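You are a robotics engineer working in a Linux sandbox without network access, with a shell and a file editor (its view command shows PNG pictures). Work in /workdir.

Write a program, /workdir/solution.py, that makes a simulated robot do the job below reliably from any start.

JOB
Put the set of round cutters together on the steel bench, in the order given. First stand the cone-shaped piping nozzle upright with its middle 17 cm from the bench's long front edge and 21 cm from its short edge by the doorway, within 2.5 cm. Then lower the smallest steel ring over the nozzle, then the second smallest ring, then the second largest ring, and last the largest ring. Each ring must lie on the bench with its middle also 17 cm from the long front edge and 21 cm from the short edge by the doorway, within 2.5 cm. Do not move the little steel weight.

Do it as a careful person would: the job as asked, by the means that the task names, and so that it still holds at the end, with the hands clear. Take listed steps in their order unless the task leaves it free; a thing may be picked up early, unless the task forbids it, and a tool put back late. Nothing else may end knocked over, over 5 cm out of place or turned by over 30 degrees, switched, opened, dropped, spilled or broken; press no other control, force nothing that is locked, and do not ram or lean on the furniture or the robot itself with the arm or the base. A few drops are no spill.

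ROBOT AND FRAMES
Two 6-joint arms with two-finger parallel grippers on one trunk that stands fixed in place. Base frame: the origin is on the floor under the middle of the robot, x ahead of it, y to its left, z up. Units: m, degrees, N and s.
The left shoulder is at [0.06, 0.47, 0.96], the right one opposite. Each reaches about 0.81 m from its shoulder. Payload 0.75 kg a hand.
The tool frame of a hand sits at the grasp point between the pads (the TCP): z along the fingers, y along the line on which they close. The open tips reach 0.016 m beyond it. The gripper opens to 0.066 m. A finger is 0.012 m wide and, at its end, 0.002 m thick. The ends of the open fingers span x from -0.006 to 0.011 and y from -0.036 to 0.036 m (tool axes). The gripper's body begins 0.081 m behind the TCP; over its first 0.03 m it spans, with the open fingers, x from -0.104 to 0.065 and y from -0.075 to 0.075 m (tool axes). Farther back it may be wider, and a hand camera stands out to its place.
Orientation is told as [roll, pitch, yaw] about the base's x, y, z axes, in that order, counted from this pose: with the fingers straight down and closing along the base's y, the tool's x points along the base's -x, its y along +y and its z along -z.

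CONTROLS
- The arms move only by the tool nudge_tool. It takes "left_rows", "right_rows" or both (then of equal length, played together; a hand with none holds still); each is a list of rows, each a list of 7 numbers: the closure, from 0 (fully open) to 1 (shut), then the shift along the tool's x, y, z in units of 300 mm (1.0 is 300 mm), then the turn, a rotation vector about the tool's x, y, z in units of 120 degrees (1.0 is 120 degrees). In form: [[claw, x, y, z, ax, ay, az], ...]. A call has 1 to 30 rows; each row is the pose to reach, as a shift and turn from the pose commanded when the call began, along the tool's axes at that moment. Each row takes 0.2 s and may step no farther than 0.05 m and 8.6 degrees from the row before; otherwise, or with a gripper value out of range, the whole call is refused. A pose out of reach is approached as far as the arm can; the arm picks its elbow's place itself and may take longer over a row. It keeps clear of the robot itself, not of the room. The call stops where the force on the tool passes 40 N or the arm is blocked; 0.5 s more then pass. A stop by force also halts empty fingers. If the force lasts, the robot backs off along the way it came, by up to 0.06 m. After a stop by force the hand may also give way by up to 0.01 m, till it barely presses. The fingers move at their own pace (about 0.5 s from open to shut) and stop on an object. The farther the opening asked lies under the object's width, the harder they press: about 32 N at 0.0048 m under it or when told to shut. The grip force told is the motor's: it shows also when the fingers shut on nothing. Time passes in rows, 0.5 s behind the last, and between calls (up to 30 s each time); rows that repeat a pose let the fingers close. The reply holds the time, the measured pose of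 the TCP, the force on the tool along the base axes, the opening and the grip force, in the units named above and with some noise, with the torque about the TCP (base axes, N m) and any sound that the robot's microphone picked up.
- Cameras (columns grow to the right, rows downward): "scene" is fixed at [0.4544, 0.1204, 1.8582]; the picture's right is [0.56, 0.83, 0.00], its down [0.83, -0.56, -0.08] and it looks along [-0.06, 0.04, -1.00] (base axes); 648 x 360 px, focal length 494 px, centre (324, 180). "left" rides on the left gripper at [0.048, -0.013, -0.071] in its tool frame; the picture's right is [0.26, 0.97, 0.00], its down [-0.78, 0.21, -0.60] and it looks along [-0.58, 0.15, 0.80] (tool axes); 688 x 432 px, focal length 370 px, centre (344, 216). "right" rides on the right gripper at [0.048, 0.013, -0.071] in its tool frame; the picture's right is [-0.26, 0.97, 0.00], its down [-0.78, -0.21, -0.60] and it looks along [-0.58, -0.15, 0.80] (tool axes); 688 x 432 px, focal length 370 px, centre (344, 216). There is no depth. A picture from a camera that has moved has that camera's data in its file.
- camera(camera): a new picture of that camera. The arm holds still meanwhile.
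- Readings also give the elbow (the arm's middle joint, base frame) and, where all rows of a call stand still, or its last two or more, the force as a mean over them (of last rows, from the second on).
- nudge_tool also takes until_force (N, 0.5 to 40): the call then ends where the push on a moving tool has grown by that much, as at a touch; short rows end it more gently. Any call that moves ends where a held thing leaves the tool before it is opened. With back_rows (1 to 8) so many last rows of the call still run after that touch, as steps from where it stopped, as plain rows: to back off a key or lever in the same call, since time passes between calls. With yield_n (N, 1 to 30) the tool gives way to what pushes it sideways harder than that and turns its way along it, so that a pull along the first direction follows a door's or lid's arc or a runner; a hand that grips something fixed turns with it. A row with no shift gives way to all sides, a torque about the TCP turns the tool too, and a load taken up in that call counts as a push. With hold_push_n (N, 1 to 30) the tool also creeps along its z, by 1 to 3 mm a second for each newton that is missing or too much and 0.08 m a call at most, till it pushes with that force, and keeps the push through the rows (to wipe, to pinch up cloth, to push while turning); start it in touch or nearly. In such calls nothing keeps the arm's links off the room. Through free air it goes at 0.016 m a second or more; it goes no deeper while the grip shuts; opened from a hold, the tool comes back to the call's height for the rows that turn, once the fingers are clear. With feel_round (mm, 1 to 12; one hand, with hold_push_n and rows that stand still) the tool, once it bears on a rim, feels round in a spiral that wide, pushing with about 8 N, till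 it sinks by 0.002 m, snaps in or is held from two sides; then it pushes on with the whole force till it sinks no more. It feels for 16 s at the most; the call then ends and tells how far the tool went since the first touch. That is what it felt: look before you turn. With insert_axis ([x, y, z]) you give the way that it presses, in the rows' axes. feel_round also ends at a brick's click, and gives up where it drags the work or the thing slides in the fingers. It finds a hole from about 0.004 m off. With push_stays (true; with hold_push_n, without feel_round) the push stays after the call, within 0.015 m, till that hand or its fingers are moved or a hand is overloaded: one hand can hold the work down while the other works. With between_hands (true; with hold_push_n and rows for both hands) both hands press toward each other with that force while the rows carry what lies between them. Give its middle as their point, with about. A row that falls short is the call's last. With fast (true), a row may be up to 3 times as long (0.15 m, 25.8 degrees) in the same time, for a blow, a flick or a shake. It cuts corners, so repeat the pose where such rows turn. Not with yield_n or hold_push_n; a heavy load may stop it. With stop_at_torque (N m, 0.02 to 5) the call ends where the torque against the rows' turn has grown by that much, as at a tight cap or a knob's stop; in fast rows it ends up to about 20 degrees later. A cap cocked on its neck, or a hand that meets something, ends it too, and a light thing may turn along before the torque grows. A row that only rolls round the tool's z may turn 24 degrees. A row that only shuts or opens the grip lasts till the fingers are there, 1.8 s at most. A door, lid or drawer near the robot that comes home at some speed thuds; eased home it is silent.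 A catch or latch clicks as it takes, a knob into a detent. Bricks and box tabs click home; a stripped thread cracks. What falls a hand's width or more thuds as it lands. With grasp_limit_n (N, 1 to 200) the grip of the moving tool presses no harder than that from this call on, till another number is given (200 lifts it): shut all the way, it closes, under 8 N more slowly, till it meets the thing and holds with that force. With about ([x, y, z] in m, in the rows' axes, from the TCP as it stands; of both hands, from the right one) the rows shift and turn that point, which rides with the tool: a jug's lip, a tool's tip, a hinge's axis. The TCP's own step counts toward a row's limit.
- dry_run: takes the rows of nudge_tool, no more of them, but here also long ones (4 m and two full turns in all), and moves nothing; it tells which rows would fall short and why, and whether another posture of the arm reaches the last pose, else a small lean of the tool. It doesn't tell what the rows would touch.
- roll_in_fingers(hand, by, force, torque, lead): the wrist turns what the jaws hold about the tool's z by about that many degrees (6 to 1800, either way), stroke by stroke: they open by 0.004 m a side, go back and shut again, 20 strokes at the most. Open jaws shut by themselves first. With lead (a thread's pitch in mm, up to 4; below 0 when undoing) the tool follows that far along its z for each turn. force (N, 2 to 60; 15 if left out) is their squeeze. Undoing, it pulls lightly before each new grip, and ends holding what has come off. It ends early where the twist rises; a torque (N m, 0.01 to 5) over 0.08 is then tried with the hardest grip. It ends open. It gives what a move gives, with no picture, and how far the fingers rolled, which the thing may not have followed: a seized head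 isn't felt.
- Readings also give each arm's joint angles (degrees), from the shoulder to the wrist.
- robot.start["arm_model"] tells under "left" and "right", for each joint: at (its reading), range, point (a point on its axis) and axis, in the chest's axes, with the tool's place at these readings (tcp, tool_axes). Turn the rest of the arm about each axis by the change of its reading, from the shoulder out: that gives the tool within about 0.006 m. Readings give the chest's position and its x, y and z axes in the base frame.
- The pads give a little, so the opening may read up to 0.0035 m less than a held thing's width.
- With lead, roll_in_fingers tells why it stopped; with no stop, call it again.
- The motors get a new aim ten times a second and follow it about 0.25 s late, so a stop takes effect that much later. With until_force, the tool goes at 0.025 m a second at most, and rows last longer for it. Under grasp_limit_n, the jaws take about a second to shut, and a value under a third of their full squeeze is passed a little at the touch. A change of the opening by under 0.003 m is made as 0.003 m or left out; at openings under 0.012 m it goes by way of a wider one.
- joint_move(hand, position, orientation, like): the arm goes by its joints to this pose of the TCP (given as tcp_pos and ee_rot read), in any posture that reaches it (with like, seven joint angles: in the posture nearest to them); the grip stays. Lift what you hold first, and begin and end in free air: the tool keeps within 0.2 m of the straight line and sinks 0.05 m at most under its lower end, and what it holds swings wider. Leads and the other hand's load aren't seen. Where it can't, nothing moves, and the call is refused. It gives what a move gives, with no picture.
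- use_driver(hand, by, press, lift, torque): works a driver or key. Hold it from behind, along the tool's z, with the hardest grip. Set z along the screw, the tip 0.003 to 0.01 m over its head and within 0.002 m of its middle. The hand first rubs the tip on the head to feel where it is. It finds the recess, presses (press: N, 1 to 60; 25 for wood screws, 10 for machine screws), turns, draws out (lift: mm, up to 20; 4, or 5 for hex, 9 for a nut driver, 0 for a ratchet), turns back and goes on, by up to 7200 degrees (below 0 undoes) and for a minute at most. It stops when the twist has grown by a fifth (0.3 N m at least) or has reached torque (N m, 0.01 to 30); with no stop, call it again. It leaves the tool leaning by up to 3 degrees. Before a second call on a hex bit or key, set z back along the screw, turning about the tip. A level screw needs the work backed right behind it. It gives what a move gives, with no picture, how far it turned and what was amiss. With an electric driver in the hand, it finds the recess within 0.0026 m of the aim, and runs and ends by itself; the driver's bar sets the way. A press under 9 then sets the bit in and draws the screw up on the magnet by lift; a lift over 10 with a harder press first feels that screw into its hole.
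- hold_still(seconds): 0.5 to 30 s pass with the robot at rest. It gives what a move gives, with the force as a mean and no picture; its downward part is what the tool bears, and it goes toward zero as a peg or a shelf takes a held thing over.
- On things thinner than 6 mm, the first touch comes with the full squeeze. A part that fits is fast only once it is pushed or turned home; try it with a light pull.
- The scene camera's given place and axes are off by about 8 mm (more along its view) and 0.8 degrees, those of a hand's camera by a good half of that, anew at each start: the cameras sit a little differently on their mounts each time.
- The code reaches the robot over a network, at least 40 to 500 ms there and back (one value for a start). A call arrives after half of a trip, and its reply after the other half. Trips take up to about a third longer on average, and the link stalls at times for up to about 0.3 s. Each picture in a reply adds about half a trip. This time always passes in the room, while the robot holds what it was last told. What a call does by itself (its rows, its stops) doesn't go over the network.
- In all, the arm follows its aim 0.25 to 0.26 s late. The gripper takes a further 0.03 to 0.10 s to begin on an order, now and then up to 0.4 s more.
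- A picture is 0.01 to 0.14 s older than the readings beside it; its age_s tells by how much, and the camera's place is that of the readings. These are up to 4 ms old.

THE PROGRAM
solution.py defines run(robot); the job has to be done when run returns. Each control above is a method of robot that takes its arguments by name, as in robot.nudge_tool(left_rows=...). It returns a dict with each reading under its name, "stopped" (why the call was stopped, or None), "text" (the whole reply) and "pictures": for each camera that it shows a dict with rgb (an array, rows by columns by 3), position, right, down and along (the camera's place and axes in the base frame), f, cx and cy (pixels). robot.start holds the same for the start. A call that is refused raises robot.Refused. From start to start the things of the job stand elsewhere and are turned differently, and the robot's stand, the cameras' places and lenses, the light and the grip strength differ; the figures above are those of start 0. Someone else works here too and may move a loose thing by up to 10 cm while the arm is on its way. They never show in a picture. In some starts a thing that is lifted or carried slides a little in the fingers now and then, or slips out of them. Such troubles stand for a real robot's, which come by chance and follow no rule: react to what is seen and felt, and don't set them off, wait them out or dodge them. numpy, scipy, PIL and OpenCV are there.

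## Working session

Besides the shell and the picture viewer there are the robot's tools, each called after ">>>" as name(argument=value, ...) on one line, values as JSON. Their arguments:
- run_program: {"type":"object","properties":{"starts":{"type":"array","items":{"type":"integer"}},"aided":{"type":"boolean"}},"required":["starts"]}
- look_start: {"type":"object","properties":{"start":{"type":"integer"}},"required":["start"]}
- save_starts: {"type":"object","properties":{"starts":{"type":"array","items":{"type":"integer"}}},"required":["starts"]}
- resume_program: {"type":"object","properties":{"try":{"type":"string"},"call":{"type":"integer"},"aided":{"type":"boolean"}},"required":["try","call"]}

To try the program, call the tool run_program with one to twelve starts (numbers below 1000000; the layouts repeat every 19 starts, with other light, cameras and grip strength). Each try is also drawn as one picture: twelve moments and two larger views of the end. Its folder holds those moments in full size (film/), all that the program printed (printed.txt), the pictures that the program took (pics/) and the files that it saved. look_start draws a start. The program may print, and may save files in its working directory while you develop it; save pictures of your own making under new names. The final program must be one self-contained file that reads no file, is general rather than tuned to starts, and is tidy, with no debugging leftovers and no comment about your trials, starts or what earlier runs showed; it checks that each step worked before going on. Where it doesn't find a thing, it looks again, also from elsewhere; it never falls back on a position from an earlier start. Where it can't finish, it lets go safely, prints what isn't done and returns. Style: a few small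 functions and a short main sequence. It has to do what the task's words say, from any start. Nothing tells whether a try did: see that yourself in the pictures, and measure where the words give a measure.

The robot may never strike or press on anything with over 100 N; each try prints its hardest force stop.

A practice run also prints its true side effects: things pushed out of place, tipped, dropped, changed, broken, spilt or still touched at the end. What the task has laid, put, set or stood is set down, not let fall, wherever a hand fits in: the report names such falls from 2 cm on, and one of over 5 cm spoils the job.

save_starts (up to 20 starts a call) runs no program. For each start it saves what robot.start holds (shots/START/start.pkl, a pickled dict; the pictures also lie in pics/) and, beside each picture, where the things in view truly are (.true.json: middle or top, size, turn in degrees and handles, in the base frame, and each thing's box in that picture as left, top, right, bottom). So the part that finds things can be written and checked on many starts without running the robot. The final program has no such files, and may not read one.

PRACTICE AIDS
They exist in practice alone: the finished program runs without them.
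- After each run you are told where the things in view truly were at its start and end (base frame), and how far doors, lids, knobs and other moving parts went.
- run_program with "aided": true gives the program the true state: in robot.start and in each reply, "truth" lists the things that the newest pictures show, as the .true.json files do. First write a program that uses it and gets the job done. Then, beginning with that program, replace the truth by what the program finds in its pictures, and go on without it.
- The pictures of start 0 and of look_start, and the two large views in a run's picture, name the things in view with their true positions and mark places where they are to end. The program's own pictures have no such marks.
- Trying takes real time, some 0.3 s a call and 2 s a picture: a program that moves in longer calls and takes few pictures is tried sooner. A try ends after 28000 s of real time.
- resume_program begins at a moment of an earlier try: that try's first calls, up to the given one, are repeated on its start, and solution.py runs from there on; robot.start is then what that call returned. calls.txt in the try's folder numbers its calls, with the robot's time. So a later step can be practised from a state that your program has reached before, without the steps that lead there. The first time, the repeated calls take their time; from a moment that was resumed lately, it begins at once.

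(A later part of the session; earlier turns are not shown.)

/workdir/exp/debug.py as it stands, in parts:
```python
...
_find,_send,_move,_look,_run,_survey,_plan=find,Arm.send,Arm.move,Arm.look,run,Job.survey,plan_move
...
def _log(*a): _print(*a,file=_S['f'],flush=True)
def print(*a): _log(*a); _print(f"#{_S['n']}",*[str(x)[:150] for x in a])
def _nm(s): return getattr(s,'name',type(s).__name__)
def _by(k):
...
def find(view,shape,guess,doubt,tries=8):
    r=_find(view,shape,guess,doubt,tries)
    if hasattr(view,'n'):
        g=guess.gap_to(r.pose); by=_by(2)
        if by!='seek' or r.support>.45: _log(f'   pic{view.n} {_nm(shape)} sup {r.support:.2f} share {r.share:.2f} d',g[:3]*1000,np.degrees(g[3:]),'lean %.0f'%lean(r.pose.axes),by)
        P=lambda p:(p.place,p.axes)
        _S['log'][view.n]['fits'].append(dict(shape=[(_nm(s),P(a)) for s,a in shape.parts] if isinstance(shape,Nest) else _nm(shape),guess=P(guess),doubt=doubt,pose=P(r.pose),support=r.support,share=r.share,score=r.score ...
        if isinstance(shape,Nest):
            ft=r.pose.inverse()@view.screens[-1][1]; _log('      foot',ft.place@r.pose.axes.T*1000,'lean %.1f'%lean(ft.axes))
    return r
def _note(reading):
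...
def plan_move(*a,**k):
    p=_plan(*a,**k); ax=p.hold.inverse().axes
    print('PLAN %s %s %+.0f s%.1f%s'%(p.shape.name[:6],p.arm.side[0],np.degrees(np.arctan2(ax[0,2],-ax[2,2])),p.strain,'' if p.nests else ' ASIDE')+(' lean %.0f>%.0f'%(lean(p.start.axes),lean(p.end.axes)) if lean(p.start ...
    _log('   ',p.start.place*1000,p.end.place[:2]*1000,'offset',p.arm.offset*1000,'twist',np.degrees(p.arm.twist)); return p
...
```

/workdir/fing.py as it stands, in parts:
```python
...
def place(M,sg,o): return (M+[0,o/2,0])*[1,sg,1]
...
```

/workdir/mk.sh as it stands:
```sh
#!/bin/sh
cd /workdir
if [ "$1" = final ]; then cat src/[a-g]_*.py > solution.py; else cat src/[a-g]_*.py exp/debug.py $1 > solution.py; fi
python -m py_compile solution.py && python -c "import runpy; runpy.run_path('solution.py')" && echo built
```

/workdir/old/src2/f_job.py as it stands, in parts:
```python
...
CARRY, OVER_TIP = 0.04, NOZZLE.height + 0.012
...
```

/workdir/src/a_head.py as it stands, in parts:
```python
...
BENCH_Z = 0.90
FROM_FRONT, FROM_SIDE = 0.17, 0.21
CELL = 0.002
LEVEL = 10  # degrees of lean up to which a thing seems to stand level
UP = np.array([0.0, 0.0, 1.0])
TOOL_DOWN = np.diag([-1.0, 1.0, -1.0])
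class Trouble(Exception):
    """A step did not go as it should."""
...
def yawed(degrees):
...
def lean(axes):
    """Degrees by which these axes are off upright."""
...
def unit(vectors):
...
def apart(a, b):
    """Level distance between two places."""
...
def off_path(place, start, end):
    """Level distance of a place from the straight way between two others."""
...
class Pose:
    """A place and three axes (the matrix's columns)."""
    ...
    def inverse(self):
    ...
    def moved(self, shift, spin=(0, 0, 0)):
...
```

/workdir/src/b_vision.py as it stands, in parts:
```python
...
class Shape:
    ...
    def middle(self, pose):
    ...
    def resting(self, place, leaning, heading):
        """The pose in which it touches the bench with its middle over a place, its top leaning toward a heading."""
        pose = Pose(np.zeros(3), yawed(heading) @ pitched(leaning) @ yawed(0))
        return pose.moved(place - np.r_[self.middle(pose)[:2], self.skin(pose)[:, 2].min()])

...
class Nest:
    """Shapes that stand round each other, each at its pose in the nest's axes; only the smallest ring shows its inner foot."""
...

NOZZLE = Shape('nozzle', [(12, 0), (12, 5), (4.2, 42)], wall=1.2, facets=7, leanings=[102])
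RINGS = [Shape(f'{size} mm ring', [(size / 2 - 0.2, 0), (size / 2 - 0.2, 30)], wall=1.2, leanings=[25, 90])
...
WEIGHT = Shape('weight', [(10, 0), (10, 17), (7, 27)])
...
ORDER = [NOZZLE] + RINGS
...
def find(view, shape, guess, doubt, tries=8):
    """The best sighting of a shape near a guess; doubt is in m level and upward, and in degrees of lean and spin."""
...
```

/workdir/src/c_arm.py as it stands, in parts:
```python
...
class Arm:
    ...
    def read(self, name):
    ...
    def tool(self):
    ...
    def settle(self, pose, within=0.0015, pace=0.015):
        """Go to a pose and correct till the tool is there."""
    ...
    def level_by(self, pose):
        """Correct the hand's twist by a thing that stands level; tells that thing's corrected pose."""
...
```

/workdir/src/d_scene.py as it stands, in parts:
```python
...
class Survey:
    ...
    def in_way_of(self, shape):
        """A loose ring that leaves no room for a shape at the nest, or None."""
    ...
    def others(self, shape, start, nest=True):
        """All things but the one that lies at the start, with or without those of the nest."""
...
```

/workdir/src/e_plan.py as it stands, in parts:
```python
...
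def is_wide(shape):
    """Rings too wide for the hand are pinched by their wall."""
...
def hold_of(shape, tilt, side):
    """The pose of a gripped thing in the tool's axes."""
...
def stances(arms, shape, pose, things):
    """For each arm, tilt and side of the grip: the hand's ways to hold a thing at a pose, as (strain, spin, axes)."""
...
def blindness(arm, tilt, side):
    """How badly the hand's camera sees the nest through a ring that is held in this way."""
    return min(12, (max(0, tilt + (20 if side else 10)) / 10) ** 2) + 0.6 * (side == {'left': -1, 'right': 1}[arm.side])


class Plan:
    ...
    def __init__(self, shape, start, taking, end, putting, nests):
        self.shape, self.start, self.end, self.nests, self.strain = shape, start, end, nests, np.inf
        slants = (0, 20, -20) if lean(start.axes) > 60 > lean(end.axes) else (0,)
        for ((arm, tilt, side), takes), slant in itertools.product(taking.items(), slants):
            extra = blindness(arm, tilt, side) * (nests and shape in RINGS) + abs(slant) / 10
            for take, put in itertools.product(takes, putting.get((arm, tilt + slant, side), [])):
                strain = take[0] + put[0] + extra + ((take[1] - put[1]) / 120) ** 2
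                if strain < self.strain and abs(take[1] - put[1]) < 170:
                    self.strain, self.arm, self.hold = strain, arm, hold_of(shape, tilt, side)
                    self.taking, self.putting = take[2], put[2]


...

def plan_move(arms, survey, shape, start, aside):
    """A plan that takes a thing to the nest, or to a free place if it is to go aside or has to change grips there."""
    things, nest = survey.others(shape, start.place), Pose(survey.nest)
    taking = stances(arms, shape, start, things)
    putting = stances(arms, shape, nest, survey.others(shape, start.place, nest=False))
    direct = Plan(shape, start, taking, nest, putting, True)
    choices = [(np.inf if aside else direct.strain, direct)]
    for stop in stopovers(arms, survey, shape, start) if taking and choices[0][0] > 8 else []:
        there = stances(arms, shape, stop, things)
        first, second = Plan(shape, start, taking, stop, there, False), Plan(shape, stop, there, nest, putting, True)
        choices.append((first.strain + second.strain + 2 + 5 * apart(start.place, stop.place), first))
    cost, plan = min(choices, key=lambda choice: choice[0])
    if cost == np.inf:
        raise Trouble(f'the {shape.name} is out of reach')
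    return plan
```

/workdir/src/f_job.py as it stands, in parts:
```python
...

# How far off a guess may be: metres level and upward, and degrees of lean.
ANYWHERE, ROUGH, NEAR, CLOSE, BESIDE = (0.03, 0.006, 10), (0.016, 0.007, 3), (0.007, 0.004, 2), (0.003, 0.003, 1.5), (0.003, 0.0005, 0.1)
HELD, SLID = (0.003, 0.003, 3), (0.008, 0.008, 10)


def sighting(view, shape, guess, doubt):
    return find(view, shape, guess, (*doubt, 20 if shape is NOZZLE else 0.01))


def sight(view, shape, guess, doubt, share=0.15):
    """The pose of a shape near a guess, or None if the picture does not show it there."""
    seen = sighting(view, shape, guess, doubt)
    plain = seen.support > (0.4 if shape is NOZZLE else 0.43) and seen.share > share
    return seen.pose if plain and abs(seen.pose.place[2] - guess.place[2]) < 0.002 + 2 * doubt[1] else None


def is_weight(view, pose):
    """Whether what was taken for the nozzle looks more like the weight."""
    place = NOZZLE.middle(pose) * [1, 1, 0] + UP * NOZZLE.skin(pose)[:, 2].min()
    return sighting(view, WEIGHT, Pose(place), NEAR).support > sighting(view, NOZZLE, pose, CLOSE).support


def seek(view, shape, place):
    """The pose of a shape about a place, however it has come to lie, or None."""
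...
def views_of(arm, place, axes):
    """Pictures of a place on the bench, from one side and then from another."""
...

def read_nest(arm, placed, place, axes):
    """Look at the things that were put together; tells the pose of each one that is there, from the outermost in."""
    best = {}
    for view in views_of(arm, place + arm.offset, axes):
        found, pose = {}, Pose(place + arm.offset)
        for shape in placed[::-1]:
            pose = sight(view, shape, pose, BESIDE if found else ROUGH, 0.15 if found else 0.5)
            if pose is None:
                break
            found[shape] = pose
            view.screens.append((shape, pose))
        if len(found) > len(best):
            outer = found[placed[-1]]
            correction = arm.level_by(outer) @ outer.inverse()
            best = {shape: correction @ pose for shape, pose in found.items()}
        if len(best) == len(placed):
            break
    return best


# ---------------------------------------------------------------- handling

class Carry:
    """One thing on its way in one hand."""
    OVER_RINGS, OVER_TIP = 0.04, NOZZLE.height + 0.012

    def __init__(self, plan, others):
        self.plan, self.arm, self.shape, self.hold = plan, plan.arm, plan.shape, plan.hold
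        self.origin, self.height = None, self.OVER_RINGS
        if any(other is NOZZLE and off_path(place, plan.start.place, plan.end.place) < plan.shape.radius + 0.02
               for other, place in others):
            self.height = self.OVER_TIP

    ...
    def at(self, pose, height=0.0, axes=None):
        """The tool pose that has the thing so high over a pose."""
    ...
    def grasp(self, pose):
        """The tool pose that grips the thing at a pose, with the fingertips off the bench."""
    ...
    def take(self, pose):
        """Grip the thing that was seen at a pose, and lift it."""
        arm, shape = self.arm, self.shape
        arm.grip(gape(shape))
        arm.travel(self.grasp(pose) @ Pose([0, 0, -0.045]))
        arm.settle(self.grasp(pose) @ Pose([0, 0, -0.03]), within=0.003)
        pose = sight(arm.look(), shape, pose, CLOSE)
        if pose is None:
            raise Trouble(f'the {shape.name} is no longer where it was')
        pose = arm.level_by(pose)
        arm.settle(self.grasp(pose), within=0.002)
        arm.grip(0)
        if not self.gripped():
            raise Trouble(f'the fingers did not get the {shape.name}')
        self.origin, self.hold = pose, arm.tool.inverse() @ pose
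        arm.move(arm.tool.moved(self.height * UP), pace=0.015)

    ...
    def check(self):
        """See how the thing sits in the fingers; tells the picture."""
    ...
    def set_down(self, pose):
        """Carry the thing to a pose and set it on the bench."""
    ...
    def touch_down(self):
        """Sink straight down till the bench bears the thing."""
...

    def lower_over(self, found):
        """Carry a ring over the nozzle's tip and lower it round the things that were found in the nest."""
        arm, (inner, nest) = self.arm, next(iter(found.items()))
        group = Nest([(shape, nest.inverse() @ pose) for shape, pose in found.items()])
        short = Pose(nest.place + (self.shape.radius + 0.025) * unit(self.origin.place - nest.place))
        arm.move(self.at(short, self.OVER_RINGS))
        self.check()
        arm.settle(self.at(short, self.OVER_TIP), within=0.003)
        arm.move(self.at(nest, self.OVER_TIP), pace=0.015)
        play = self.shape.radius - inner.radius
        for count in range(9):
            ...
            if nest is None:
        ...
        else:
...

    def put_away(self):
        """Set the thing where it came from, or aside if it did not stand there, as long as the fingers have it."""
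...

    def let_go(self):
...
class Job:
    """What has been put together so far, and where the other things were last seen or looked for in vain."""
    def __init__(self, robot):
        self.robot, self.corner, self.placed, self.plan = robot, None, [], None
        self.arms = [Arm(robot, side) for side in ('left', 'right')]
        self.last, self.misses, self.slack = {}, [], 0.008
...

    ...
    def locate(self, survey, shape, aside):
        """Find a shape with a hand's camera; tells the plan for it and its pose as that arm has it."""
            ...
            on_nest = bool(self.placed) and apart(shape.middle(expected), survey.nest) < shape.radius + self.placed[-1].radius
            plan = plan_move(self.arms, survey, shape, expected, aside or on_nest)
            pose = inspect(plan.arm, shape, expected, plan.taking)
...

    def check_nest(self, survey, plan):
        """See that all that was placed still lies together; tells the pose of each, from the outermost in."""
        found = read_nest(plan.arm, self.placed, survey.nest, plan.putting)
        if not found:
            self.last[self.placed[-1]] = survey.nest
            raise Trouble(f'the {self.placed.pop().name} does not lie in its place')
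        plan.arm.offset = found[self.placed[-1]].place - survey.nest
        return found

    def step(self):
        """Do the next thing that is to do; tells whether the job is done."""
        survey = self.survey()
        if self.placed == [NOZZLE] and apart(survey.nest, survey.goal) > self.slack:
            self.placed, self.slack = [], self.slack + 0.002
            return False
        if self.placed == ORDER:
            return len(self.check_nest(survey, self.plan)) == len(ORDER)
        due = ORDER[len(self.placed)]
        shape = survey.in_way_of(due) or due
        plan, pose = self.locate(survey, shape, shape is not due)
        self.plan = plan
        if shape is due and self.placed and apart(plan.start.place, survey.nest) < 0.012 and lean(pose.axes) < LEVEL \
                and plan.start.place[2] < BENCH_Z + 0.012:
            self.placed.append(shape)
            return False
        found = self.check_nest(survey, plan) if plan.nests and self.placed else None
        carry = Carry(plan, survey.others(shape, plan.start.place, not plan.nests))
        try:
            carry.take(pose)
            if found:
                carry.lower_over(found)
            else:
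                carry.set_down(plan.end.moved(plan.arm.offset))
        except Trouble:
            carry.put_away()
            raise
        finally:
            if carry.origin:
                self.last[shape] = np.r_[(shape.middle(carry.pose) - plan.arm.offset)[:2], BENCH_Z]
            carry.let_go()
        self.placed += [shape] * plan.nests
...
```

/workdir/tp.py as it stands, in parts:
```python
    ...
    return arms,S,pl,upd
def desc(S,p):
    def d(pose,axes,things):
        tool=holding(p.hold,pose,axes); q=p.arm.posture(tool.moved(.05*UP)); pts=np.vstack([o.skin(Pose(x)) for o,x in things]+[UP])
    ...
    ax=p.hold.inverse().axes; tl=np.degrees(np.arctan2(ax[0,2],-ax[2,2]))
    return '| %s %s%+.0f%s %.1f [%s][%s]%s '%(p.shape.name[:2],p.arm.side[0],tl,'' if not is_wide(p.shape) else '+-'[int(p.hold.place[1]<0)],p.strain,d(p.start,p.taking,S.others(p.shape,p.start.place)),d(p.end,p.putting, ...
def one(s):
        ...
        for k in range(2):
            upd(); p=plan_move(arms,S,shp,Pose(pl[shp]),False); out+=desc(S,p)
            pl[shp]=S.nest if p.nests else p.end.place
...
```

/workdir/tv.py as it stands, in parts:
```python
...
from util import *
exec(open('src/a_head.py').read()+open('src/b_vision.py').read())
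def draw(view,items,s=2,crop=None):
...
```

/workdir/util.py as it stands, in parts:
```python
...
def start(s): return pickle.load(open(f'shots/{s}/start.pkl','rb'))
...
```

View /workdir/pics/a.png

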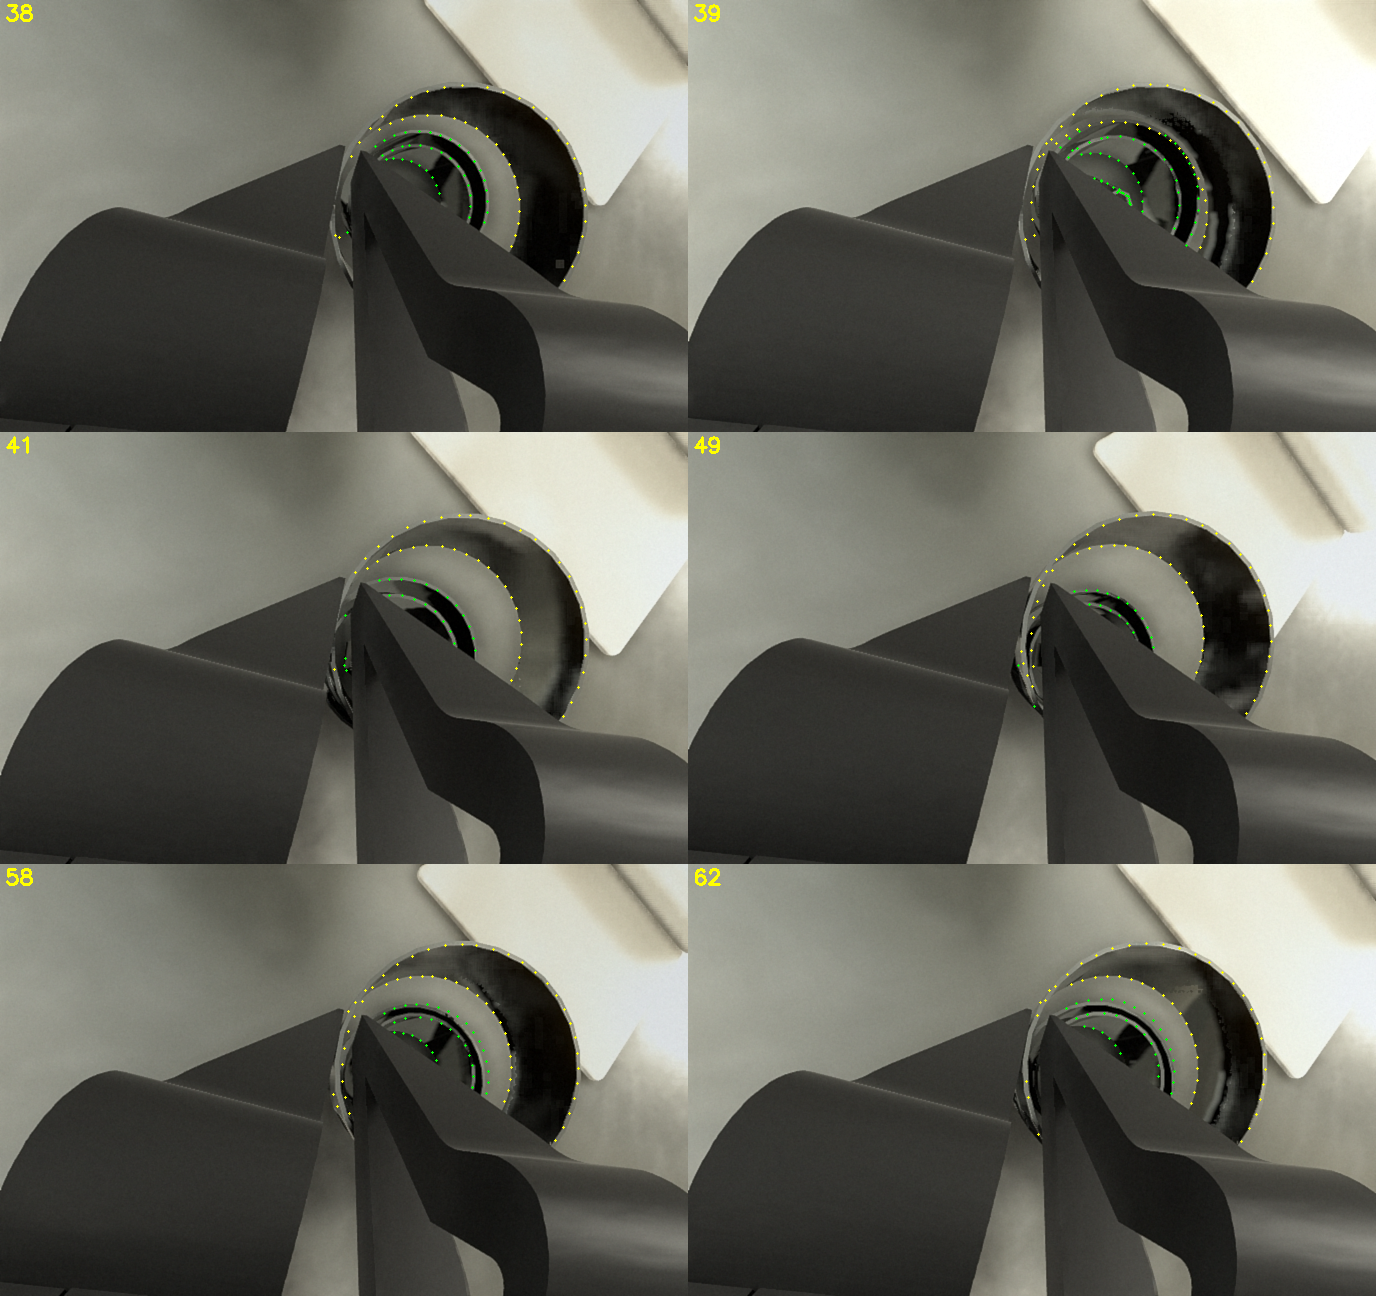

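```bash
cd /workdir && export OMP_NUM_THREADS=1 OPENBLAS_NUM_THREADS=1; python - <<'E'
s=open('src/b_vision.py').read()
s=s.replace("@ yawed(0))","@ yawed(180))").replace("leanings=[102]","leanings=[101]")
open('src/b_vision.py','w').write(s)

s=open('src/f_job.py').read()
a=s.index("# How far off a guess"); b=s.index("def is_weight")
s=s[:a]+'''# How far off a guess may be: metres level and upward, and degrees of lean.
ANYWHERE, ROUGH, NEAR, CLOSE = (0.03, 0.006, 10), (0.016, 0.007, 3), (0.007, 0.004, 2), (0.003, 0.003, 1.5)
ON_BENCH, BESIDE, NUDGED = (0.016, 0.003, 1), (0.004, 0.0005, 0.1), (0.0015, 0.001, 0.1)
HELD, SLID = (0.003, 0.003, 3), (0.008, 0.008, 10)


def sighting(view, shape, guess, doubt):
    return find(view, shape, guess, (*doubt, 20 if shape is NOZZLE else 0.01))


def sight(view, shape, guess, doubt, share=0.15):
    """The pose of a shape near a guess, or None if the picture does not show it there."""
    seen = sighting(view, shape, guess, doubt)
    plain = seen.support > 0.45 and seen.share > share
    return seen.pose if plain and abs(seen.pose.place[2] - guess.place[2]) < 0.002 + 2 * doubt[1] else None


def nested(shape):
    """A shape as it shows in the nest."""
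    return shape if shape is NOZZLE else Nest([(shape, Pose(np.zeros(3)))])


'''+s[b:]
a=s.index("def read_nest"); b=s.index("# ---------------------------------------------------------------- handling")
s=s[:a]+'''def read_nest(arm, placed, place, axes):
    """Look at the things that were put together; tells the pose of each one that is there, from the outermost in."""
    best = {}
    for view in views_of(arm, place + arm.offset, axes):
        found, guess = {}, Pose(place + arm.offset)
        for shape in placed[::-1]:
            pose = sight(view, nested(shape), guess, BESIDE if found else ON_BENCH, 0.15 if found else 0.5)
            if pose:
                found[shape] = guess = pose
                view.screens.append((shape, pose))
            elif not found:
                break
        best = max(best, found, key=len)
        if len(best) == len(placed):
            break
    return best


def follow_nest(view, found, doubt):
    """Find the nest again, first as a whole and then its outermost thing by itself; tells the new poses."""
    outer, before = next(iter(found.items()))
    parts = [(shape, before.inverse() @ pose) for shape, pose in found.items()]
    whole = sight(view, Nest(parts), before, doubt, 0.1)
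    if whole is None:
        raise Trouble('the nest is not seen through the ring in the hand')
    return {shape: whole @ at for shape, at in parts} | {outer: sight(view, nested(outer), whole, NUDGED) or whole}


'''+s[b:]
s=s.replace("OVER_RINGS, OVER_TIP = 0.04, NOZZLE.height + 0.012","OVER_RINGS, OVER_TIP = 0.04, NOZZLE.height + 0.014")
s=s.replace("        pose = arm.level_by(pose)\n        arm.settle(self.grasp(pose), within=0.002)","        arm.settle(self.grasp(pose), within=0.002)")
a=s.index("    def lower_over"); b=s.index("    def put_away")
s=s[:a]+'''    def bring_over(self, nest, inner):
        """Carry a ring up to the nest, and then over the nozzle's tip."""
        short = nest.moved((self.shape.radius + inner.radius + 0.01) * unit(self.origin.place - nest.place))
        self.arm.move(self.at(short, self.height), self.at(short, self.OVER_TIP))
        self.check()
        self.arm.move(self.at(short, self.OVER_TIP), self.at(nest, self.OVER_TIP), pace=0.015)

    def lower_over(self, found):
        """Lower a ring round the things that were found in the nest, looking through it."""
        arm, inner = self.arm, next(iter(found))
        play = self.shape.radius - inner.radius
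        self.bring_over(found[inner], inner)
        for count in range(8):
            found = follow_nest(self.check(), found, CLOSE if count else NEAR)
            rim = found[inner] @ Pose(inner.height * UP)
            aside, over = apart(self.pose.place, rim.place), (self.pose.place - rim.place)[2]
            askew = lean(rim.axes.T @ self.pose.axes)
            if askew > 13:
                raise Trouble(f'the {self.shape.name} has turned in the fingers')
            if over < -0.005 and aside < play and askew < 7:
                break
            arm.settle(self.at(rim, 0.006 if aside < 0.012 else self.OVER_TIP - inner.height), within=0.001)
            if aside < 0.6 * play and over < 2.4 * play:
                arm.move(self.at(rim, -0.012), pace=0.006)
                if (self.pose.place - rim.place)[2] > -0.005:
                    arm.move(arm.tool.moved(0.006 * UP), pace=0.006)
        else:
            raise Trouble(f'the {self.shape.name} does not go over the {inner.name}')
        arm.settle(self.at(rim, 0.011 - inner.height), within=0.002, pace=0.006)
        if not is_wide(self.shape):
            self.touch_down()

'''+s[b:]
a=s.index("    def check_nest")
s=s[:a]+'''    def check_nest(self, survey, plan):
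        """See that all that was placed still lies together; tells the pose of each, from the outermost in."""
        found = read_nest(plan.arm, self.placed, survey.nest, plan.putting)
        if not found or len(self.placed) == 2 > len(found):
            lost = self.placed[0 if found else -1]
            self.placed, self.last[lost] = ORDER[:ORDER.index(lost)], survey.nest
            raise Trouble(f'the {lost.name} is not in its place')
        plan.arm.offset = found[self.placed[-1]].place - survey.nest
        self.in_place = [shape for shape, pose in found.items() if apart(pose.place - plan.arm.offset, survey.goal) < TOLERANCE]
        return found

    def move(self, survey, plan, pose):
        """Take a thing that was seen at a pose to where the plan has it end."""
        found = self.check_nest(survey, plan) if plan.nests and self.placed else None
        carry = Carry(plan, survey.others(plan.shape, plan.start.place, not plan.nests))
        try:
            carry.take(pose)
            if found:
                carry.lower_over(found)
            else:
                carry.set_down(plan.end.moved(plan.arm.offset))
        except Trouble:
            self.failed.append(plan)
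            carry.put_away()
            raise
        finally:
            if carry.origin:
                self.last[plan.shape] = np.r_[(plan.shape.middle(carry.pose) - plan.arm.offset)[:2], BENCH_Z]
            carry.let_go()
        self.placed += [plan.shape] * plan.nests

    def step(self):
        """Look at the bench and do the next thing that is to do."""
        survey = self.survey()
        if self.placed == [NOZZLE] and apart(survey.nest, survey.goal) > self.slack:
            self.placed, self.slack = [], self.slack + 0.002
        elif self.placed == ORDER:
            self.check_nest(survey, self.plan)
        else:
            due = ORDER[len(self.placed)]
            shape = survey.in_way_of(due) or due
            self.plan, pose = self.locate(survey, shape, shape is not due)
            fell_home = np.linalg.norm(self.plan.start.place - survey.nest) < 0.012 and lean(pose.axes) < LEVEL
            if shape is due and self.placed and fell_home:
                self.placed.append(shape)
            else:
                self.move(survey, self.plan, pose)


def attempt(robot, action):
    """Do something and tell of any trouble on the way."""
    try:
        action()
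    except (Trouble, robot.Refused) as trouble:
        print(f'Trouble: {trouble}')


def run(robot):
    job, rounds = Job(robot), 0
    while len(job.in_place) < len(ORDER) and rounds < 10 + 6 * len(job.placed):
        attempt(robot, job.step)
        rounds += 1
    for arm in job.arms:
        attempt(robot, arm.park)
    missing = [shape.name for shape in ORDER if shape not in job.in_place]
    print(f'Not done. Not seen in place: {", ".join(missing)}.' if missing else 'Done.')
'''
s=s.replace('''        self.robot, self.corner, self.placed, self.plan = robot, None, [], None
''','''        self.robot, self.corner, self.plan = robot, None, None
        self.placed, self.in_place, self.failed = [], [], []
''')
s=s.replace("plan_move(self.arms, survey, shape, expected, aside or on_nest)","plan_move(self.arms, survey, shape, expected, aside or on_nest, self.failed)")
open('src/f_job.py','w').write(s)

s=open('src/a_head.py').read()
s=s.replace("FROM_FRONT, FROM_SIDE = 0.17, 0.21","FROM_FRONT, FROM_SIDE, TOLERANCE = 0.17, 0.21, 0.025")
open('src/a_head.py','w').write(s)

s=open('src/e_plan.py').read()
s=s.replace('''    return min(12, (max(0, tilt + (20 if side else 10)) / 10) ** 2) + 0.6 * (side == {'left': -1, 'right': 1}[arm.side])
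''','''    behind_finger = side == {'left': -1, 'right': 1}[arm.side]
    return min(12, (max(0, tilt + (25 if behind_finger else 10)) / 10) ** 2) + 1.5 * behind_finger
''')
s=s.replace("self.strain, self.arm, self.hold = strain, arm, hold_of(shape, tilt, side)","self.strain, self.arm, self.tilt, self.side = strain, arm, tilt, side")
s=s.replace('''def plan_move(arms, survey, shape, start, aside):''','''def wary(ways, failures):
    """The ways to hold a thing, with more strain on those that are like a plan that failed."""
    def doubt(arm, tilt, side):
        return sum(0.3 + 0.5 * (abs(tilt - plan.tilt) < 10 and side == plan.side) for plan in failures if plan.arm is arm)
    return {way: [(strain + doubt(*way), *rest) for strain, *rest in choices] for way, choices in ways.items()}


def plan_move(arms, survey, shape, start, aside, failures):''')
s=s.replace("    taking = stances(arms, shape, start, things)\n","    taking = wary(stances(arms, shape, start, things), [plan for plan in failures if plan.shape is shape])\n")
open('src/e_plan.py','w').write(s)
s=open('src/f_job.py').read()
s=s.replace("self.plan, self.arm, self.shape, self.hold = plan, plan.arm, plan.shape, plan.hold\n        self.origin, self.height = None, self.OVER_RINGS","self.plan, self.arm, self.shape = plan, plan.arm, plan.shape\n        self.hold, self.origin, self.height = hold_of(plan.shape, plan.tilt, plan.side), None, self.OVER_RINGS")
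open('src/f_job.py','w').write(s)
s=open('tp.py').read()
s=s.replace("def desc(S,p):","def desc(S,p):\n    p.hold=hold_of(p.shape,p.tilt,p.side)").replace("Pose(pl[shp]),False)","Pose(pl[shp]),False,[])").replace("'+-'[int(p.hold.place[1]<0)]","'+-'[int(p.side=={'left':-1,'right':1}[p.arm.side])]").replace("' STAGE%.0f'%lean(p.end.axes))","' STAGE%.0f'%lean(p.end.axes))+''.join('W%.0f '%(1000*(off_path(x,p.start.place,p.end.place)-p.shape.radius-.01)) for o,x in S.things if o is WEIGHT and off_path(x,p.start.place,p.end.place)<.08)")
open('tp.py','w').write(s)
s=open('exp/debug.py').read()
s=s.replace("p=_plan(*a,**k); ax=p.hold.inverse().axes","p=_plan(*a,**k)").replace("'PLAN %s %s %+.0f s%.1f%s'%(p.shape.name[:6],p.arm.side[0],np.degrees(np.arctan2(ax[0,2],-ax[2,2])),p.strain,","'PLAN %s %s %+.0f/%d s%.1f%s'%(p.shape.name[:6],p.arm.side[0],p.tilt,p.side,p.strain,")
s=s.replace("def _nm(s): return getattr(s,'name',type(s).__name__)","def _nm(s): return getattr(s,'name',None) or 'Nest'+'+'.join(x.name[:2] for x,_ in getattr(s,'parts',[]))")
s=s.replace("""        if isinstance(shape,Nest):
            ft=r.pose.inverse()@view.screens[-1][1]; _log('      foot',ft.place@r.pose.axes.T*1000,'lean %.1f'%lean(ft.axes))
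""","""        if by=='follow_nest':
            h=view.screens[-1][1]; o=shape.parts[0][0] if isinstance(shape,Nest) else shape; _log('      foot',(h.place-r.pose.carry(UP*o.height))*1000,'askew %.1f'%lean(r.pose.axes.T@h.axes))
""")
open('exp/debug.py','w').write(s)
E
./mk.sh; python tp.py
```

```text
built
 0 | no l+10 0.2 [r+11 e58 c24][r+5 e58 c15] | 44 l-30 2.3 [r-155 e40 c13][r-126 e78 c18] | 54 l-10 0.9 [r-130 e55 c15][r-142 e58 c24] | 64 l-25+ 1.6 [r+147 e39 c14][r+152 e74 c31] | 74 l-20+ 0.8 [r-162 e64 c32][r-152 e75 c32] 7s
 1 | no l+5 0.1 [r+12 e64 c25][r-6 e50 c21] | 44 l-20 1.5 [r+154 e52 c23][r+94 e52 c14] | 54 l-15 0.5 [r-134 e85 c23][r-128 e61 c23] | 64 l-20+ 0.8 [r+124 e47 c17][r+143 e65 c32] | 74 l-15+ 0.5 [r-142 e67 c32][r-119 e67 c32] 6s
 2 | no l+40 2.5 [r+7 e43 c23][r-22 e39 c14] | 44 r-35 3.2 [r-164 e38 c15][r-98 e47 c14] | 54 r-20 0.8 [r-148 e65 c18][r-161 e56 c23] | 64 r-20+ 0.9 [r+124 e91 c20][r+152 e59 c32] | 74 r-20+ 0.8 [r-150 e85 c32][r-157 e51 c32] 6s
 3 | no l+0 0.0 [r+10 e64 c25][r-14 e62 c19] | 44 l-15 0.6 [r-141 e57 c20][r-105 e71 c23] | 54 l-10 0.2 [r+51 e62 c16][r+70 e59 c24] | 64 l-20+ 0.8 [r+145 e52 c18][r+155 e82 c32] | 74 l-10+ 0.4 [r-145 e65 c33][r-109 e77 c33] 7s
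 4 | no l+45 4.0 [r-1 e43 c23][r+45 e40 c12] | 44 r-35 2.7 [r-152 e41 c22][r-98 e47 c20] | 54 r-20 0.8 [r-150 e71 c18][r-161 e56 c23] | 64 r-20+ 1.1 [r-84 e68 c21][r-146 e47 c32] | 74 r-20+ 0.8 [r-152 e91 c32][r-157 e51 c32] 6s
 5 | no l+50 4.8 [r+0 e32 c23][r-39 e64 c23] STAGE0 | no r+40 2.4 [r-6 e39 c14][r-23 e46 c15] | 44 r+50 8.5 [r+15 e24 c10][r-39 e60 c23] STAGE0 | 44 r-40 4.2 [r+154 e51 c14][r+141 e45 c10] | 54 r-30 6.4 [r+119 e49 c8][r+162 e31 c16] | 64 r-40- 3.8 [r+141 e76 c20][r+153 e46 c22] | 74 r-35+ 2.0 [r+146 e95 c30][r+149 e46 c30] 11s
 6 | no l+45 5.0 [r+0 e37 c23][r+53 e39 c11] | 44 r-30 2.4 [r-152 e60 c17][r-146 e38 c13] | 54 r-30 8.0 [r-115 e51 c5][r-159 e42 c14] | 64 r-30+ 1.8 [r+113 e84 c20][r+162 e47 c30] | 74 r-30+ 1.5 [r+158 e89 c30][r+163 e47 c30] 5s
 7 | no l+10 0.2 [r+4 e46 c23][r-12 e59 c24] W20 | 44 l-25 1.1 [r+154 e57 c23][r+135 e76 c20] | 54 l-10 0.4 [r-137 e71 c17][r-137 e59 c24] | 64 l-25+ 1.5 [r+139 e40 c15][r+145 e74 c31] | 74 l-15+ 0.6 [r-158 e61 c32][r-137 e71 c32] 6s
 8 | no l+5 0.1 [r+6 e76 c25][r-6 e50 c19] | 44 l-20 0.9 [r-160 e54 c23][r-136 e69 c21] | 54 l-15 0.6 [r-93 e85 c23][r-118 e58 c23] | 64 l-15+ 0.5 [r+136 e52 c24][r+146 e59 c32] | 74 l-15+ 0.5 [r+106 e58 c32][r+126 e49 c32] 8s
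 9 | no r+15 0.3 [r+4 e44 c23][r+7 e88 c24] | 44 r-25 1.0 [r-159 e53 c22][r-154 e99 c20] | 54 r-10 0.1 [r+18 e62 c24][r+5 e63 c24] | 64 r-10+ 0.1 [r+6 e85 c33][r+1 e62 c33] | 74 r-10+ 0.1 [r+22 e90 c33][r+1 e62 c33] 6s
10 | no l+20 1.0 [r+43 e56 c23][r+51 e45 c13] | 44 l-40 3.1 [r-154 e44 c14][r-108 e67 c14] | 54 l-30 4.7 [r-101 e36 c13][r-131 e63 c22] | 64 l-35- 3.9 [r+161 e40 c14][r+155 e77 c30] | 74 l-30+ 1.4 [r-157 e56 c30][r-148 e72 c30] 6s
11 | no l+30 0.9 [r+8 e84 c23][r+4 e50 c23] | 44 l-35 2.4 [r-158 e41 c22][r-121 e44 c20] | 54 l-30 1.4 [r-152 e79 c22][r-147 e49 c19] | 64 l-40+ 2.7 [r-115 e53 c15][r-159 e68 c22] | 74 l-30+ 1.3 [r-160 e68 c30][r-151 e55 c30] 5s
12 | no l+10 0.1 [r-8 e55 c24][r-17 e57 c17] | 44 l-30 1.8 [r-149 e47 c22][r-89 e57 c17] | 54 l-10 0.5 [r+121 e68 c20][r+152 e59 c24] | 64 l-25+ 1.8 [r+157 e40 c13][r+152 e74 c31] | 74 l-20+ 0.8 [r-162 e63 c32][r-152 e75 c32] 6s
13 | no r+10 0.1 [r+9 e57 c24][r-0 e90 c24] | 44 r-10 0.3 [r+70 e59 c17][r+36 e74 c24] | 54 r-10 0.1 [r+5 e73 c24][r-9 e71 c24] | 64 r-10+ 0.1 [r-1 e92 c33][r-4 e69 c33] | 74 r-10+ 0.1 [r+3 e94 c33][r-14 e67 c33] 8s
14 | no l+55 10.5 [r+23 e32 c14][r+74 e41 c7] | 44 r+50 5.7 [r+52 e32 c16][r+67 e86 c15] STAGE0 | 44 r-30 5.5 [r-161 e71 c22][r-136 e32 c10] | 54 r-35 2.7 [r+162 e68 c13][r+131 e40 c22] | 64 r-30+ 1.8 [r+115 e82 c16][r+163 e46 c30] | 74 r-30+ 1.5 [r+162 e93 c30][r+163 e47 c30] 12s
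15 | no l+0 0.0 [r+9 e94 c25][r-17 e64 c24] | 44 l-15 0.6 [r+129 e57 c23][r+93 e69 c16] | 54 l-10 0.4 [r-121 e59 c20][r-81 e65 c24] | 64 l-35+ 2.3 [r-112 e55 c16][r-159 e103 c30] | 74 l-25+ 1.0 [r-155 e58 c31][r-150 e94 c31] 7s
16 | no l+20 0.4 [r+5 e75 c23][r-2 e50 c17] | 44 l-30 1.4 [r-154 e49 c22][r-138 e62 c16] | 54 l-25 1.1 [r-159 e96 c23][r-130 e52 c19] | 64 l-25+ 1.1 [r+138 e48 c16][r+148 e52 c31] | 74 l-20+ 0.9 [r-154 e76 c32][r-161 e56 c32] 6s
17 | no l+15 0.3 [r+5 e73 c24][r-7 e45 c20] | 44 l-35 1.8 [r-162 e63 c15][r-154 e75 c15] | 54 l-20 0.9 [r-159 e82 c23][r-150 e54 c14] | 64 l-20+ 1.1 [r+146 e42 c16][r+156 e51 c32] | 74 l-20+ 0.8 [r+145 e56 c32][r+156 e50 c32] 6s
18 | no l+20 0.4 [r+6 e60 c23][r-2 e50 c23] | 44 l-30 1.6 [r-155 e41 c22][r-151 e65 c22] | 54 l-20 0.9 [r-153 e80 c23][r-157 e52 c23] | 64 l-25+ 2.0 [r+148 e35 c15][r+148 e52 c31] | 74 l-20+ 0.9 [r-158 e65 c32][r-161 e56 c32] 5s
```

```bash
cd /workdir && export OMP_NUM_THREADS=1 OPENBLAS_NUM_THREADS=1; python - <<'E'
s=open('src/f_job.py').read()
s=s.replace('''    job, rounds = Job(robot), 0
    while len(job.in_place) < len(ORDER) and rounds < 10 + 6 * len(job.placed):
        attempt(robot, job.step)
        rounds += 1
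''','''    job, furthest, in_vain = Job(robot), 0, 0
    while len(job.in_place) < len(ORDER) and in_vain < PATIENCE:
        attempt(robot, job.step)
        in_vain = 0 if len(job.placed) > furthest else in_vain + 1
        furthest = max(furthest, len(job.placed))
''')
open('src/f_job.py','w').write(s)
s=open('src/a_head.py').read()
s=s.replace("CELL = 0.002\n","CELL = 0.002\nPATIENCE = 8  # rounds without progress before the job is given up\n")
open('src/a_head.py','w').write(s)
E
./mk.sh; python -m pyflakes solution.py 2>/dev/null | head
```

```text
built
```

>>> run_program(starts=[0,2,9,10])

```text
start 0: the program ran to its end; ended at 314 s after 163 calls; force stops 0; side effects: none; picture: runs/017_start0/film.png
truly, at the start (base frame, m): star piping nozzle middle [0.546, 0.296, 0.921], turned -176.0 degrees; main bench top [1.039, 0.403, 0.9], turned -45.0 degrees; pastry ring middle [0.654, 0.233, 0.915], turned 44.0 degrees; pastry ring middle [0.431, 0.106, 0.915], turned -43.0 degrees; pastry ring middle [0.494, 0.052, 0.915], turned 42.0 degrees; pastry ring middle [0.398, 0.033, 0.915], turned -45.0 degrees; bench scraper middle [0.604, 0.005, 0.911], turned -55.0 degrees; test weight middle [0.67, 0.32, 0.913], turned -45.0 degrees
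truly, at the end (base frame, m): star piping nozzle middle [0.492, 0.166, 0.921], turned 173.0 degrees; pastry ring middle [0.492, 0.163, 0.915], turned 22.0 degrees; pastry ring middle [0.492, 0.163, 0.915], turned -24.0 degrees; pastry ring middle [0.491, 0.162, 0.915], turned 46.0 degrees; pastry ring middle [0.49, 0.163, 0.915], turned -26.0 degrees
#3 PLAN nozzle l +10/0 s0.1
#26 PLAN 44 mm  l -35/0 s2.0
#58 PLAN 54 mm  l -15/0 s1.6
#92 PLAN 64 mm  l -25/1 s1.9
#125 PLAN 74 mm  l -20/1 s0.8
#163 Done.
#163 real 986 pics 31

start 2: the program ran to its end; ended at 286 s after 117 calls; force stops 0; side effects: none; picture: runs/017_start2/film.png
truly, at the start (base frame, m): star piping nozzle middle [0.601, 0.077, 0.921], turned -15.0 degrees; main bench top [1.02, -0.3, 0.9], turned -90.0 degrees; pastry ring middle [0.631, -0.129, 0.915], turned -41.0 degrees; pastry ring middle [0.37, -0.032, 0.915], turned -90.0 degrees; pastry ring middle [0.37, -0.152, 0.915], turned -90.0 degrees; pastry ring middle [0.305, -0.092, 0.915], turned -90.0 degrees; bench scraper middle [0.431, -0.258, 0.911], turned -100.0 degrees; dome bonbon mould middle [0.44, -0.462, 0.912], turned 180.0 degrees; mixing bowl middle [0.64, -0.312, 0.938], turned 180.0 degrees; test weight middle [0.7, -0.082, 0.913], turned -90.0 degrees
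truly, at the end (base frame, m): star piping nozzle middle [0.432, -0.078, 0.921], turned -107.0 degrees; main bench top [1.02, -0.3, 0.9], turned -90.0 degrees; pastry ring middle [0.631, -0.129, 0.915], turned -41.0 degrees; pastry ring middle [0.365, -0.026, 0.915], turned -89.0 degrees; pastry ring middle [0.37, -0.152, 0.915], turned -90.0 degrees; pastry ring middle [0.305, -0.092, 0.915], turned -90.0 degrees; dome bonbon mould middle [0.44, -0.462, 0.912], turned 180.0 degrees; pastry brush middle [0.33, -0.633, 1.325], turned 90.0 degrees; bench scraper middle [0.431, -0.258, 0.911], turned -100.0 degrees; rubber spatula middle [0.507, -0.611, 0.906], turned -176.0 degrees; turner middle [0.53, -0.633, 1.266], turned 90.0 degrees
#3 PLAN nozzle l +40/0 s2.1
#5 PLAN nozzle l +50/0 s11.2
#28 PLAN nozzle r +10/0 s0.3
#30 PLAN nozzle r +10/0 s0.1
#51 PLAN nozzle r +10/0 s0.1
#53 PLAN nozzle r +10/0 s0.2
#74 PLAN nozzle r +10/0 s0.1
#76 PLAN nozzle r +10/0 s0.2
#97 PLAN nozzle r +10/0 s0.1
#99 PLAN nozzle r +10/0 s0.2
#117 Not done. Not seen in place: nozzle, 44 mm ring, 54 mm ring, 64 mm ring, 74 mm ring.
#117 real 897 pics 20

start 9: the program ran to its end; ended at 315 s after 170 calls; force stops 0; side effects: none; picture: runs/017_start9/film.png
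truly, at the start (base frame, m): star piping nozzle middle [0.535, -0.154, 0.921], turned 167.0 degrees; pastry ring middle [0.594, -0.215, 0.915], turned 175.0 degrees; pastry ring middle [0.339, -0.135, 0.915], turned 174.0 degrees; pastry ring middle [0.32, -0.237, 0.915], turned -90.0 degrees; pastry ring middle [0.231, -0.17, 0.915], turned -84.0 degrees; bench scraper middle [0.381, -0.343, 0.911], turned -100.0 degrees; dome bonbon mould middle [0.39, -0.547, 0.912], turned 180.0 degrees; mixing bowl middle [0.59, -0.397, 0.938], turned 180.0 degrees
truly, at the end (base frame, m): star piping nozzle middle [0.415, -0.224, 0.921], turned 167.0 degrees; pastry ring middle [0.417, -0.219, 0.915], turned -173.0 degrees; pastry ring middle [0.417, -0.217, 0.915], turned -178.0 degrees; pastry ring middle [0.416, -0.217, 0.915], turned -97.0 degrees; pastry ring middle [0.416, -0.217, 0.915], turned -88.0 degrees; bench scraper middle [0.381, -0.343, 0.911], turned -100.0 degrees; dome bonbon mould middle [0.39, -0.547, 0.912], turned 180.0 degrees; rubber spatula middle [0.457, -0.696, 0.906], turned -176.0 degrees; mixing bowl middle [0.59, -0.397, 0.938], turned 180.0 degrees
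#3 PLAN nozzle r +15/0 s0.2
#23 PLAN 44 mm  r -25/0 s1.0
#55 PLAN 54 mm  r -10/0 s0.1
#70 Trouble: the right arm stopped in row 5 (right hand): the held thing left the tool; the commanded pose is now the measured one
#73 PLAN 54 mm  r -10/0 s0.9
#106 PLAN 64 mm  r -10/-1 s0.1
#138 PLAN 74 mm  r -10/-1 s0.1
#170 Done.
#170 real 988 pics 35

start 10: the program ran to its end; ended at 486 s after 243 calls; force stops 0; side effects: none; picture: runs/017_start10/film.png
truly, at the start (base frame, m): star piping nozzle middle [0.588, 0.328, 0.921], turned -178.0 degrees; pastry ring middle [0.61, 0.091, 0.915], turned 56.0 degrees; pastry ring middle [0.482, 0.077, 0.915], turned 51.0 degrees; pastry ring middle [0.53, -0.007, 0.915], turned -45.0 degrees; pastry ring middle [0.442, -0.011, 0.915], turned -45.0 degrees; bench scraper middle [0.648, -0.039, 0.911], turned -55.0 degrees
truly, at the end (base frame, m): star piping nozzle middle [0.52, 0.135, 0.921], turned 147.0 degrees; pastry ring middle [0.521, 0.13, 0.915], turned 23.0 degrees; pastry ring middle [0.521, 0.129, 0.915], turned 83.0 degrees; pastry ring middle [0.522, 0.128, 0.915], turned -59.0 degrees; pastry ring middle [0.523, 0.129, 0.915], turned -17.0 degrees
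#3 PLAN nozzle l +25/0 s1.2
#23 PLAN 44 mm  l -40/0 s3.2
#51 PLAN 54 mm  l -20/0 s6.1
#87 PLAN 64 mm  l -35/-1 s3.8
#144 Trouble: the 64 mm ring does not go over the 54 mm ring
#147 PLAN 64 mm  l -35/-1 s4.4
#177 PLAN 74 mm  l -25/1 s1.3
#201 Trouble: the 74 mm ring is not seen in the hand
#204 PLAN 74 mm  l -35/1 s2.0
#243 Done.
#243 real 1544 pics 47
```

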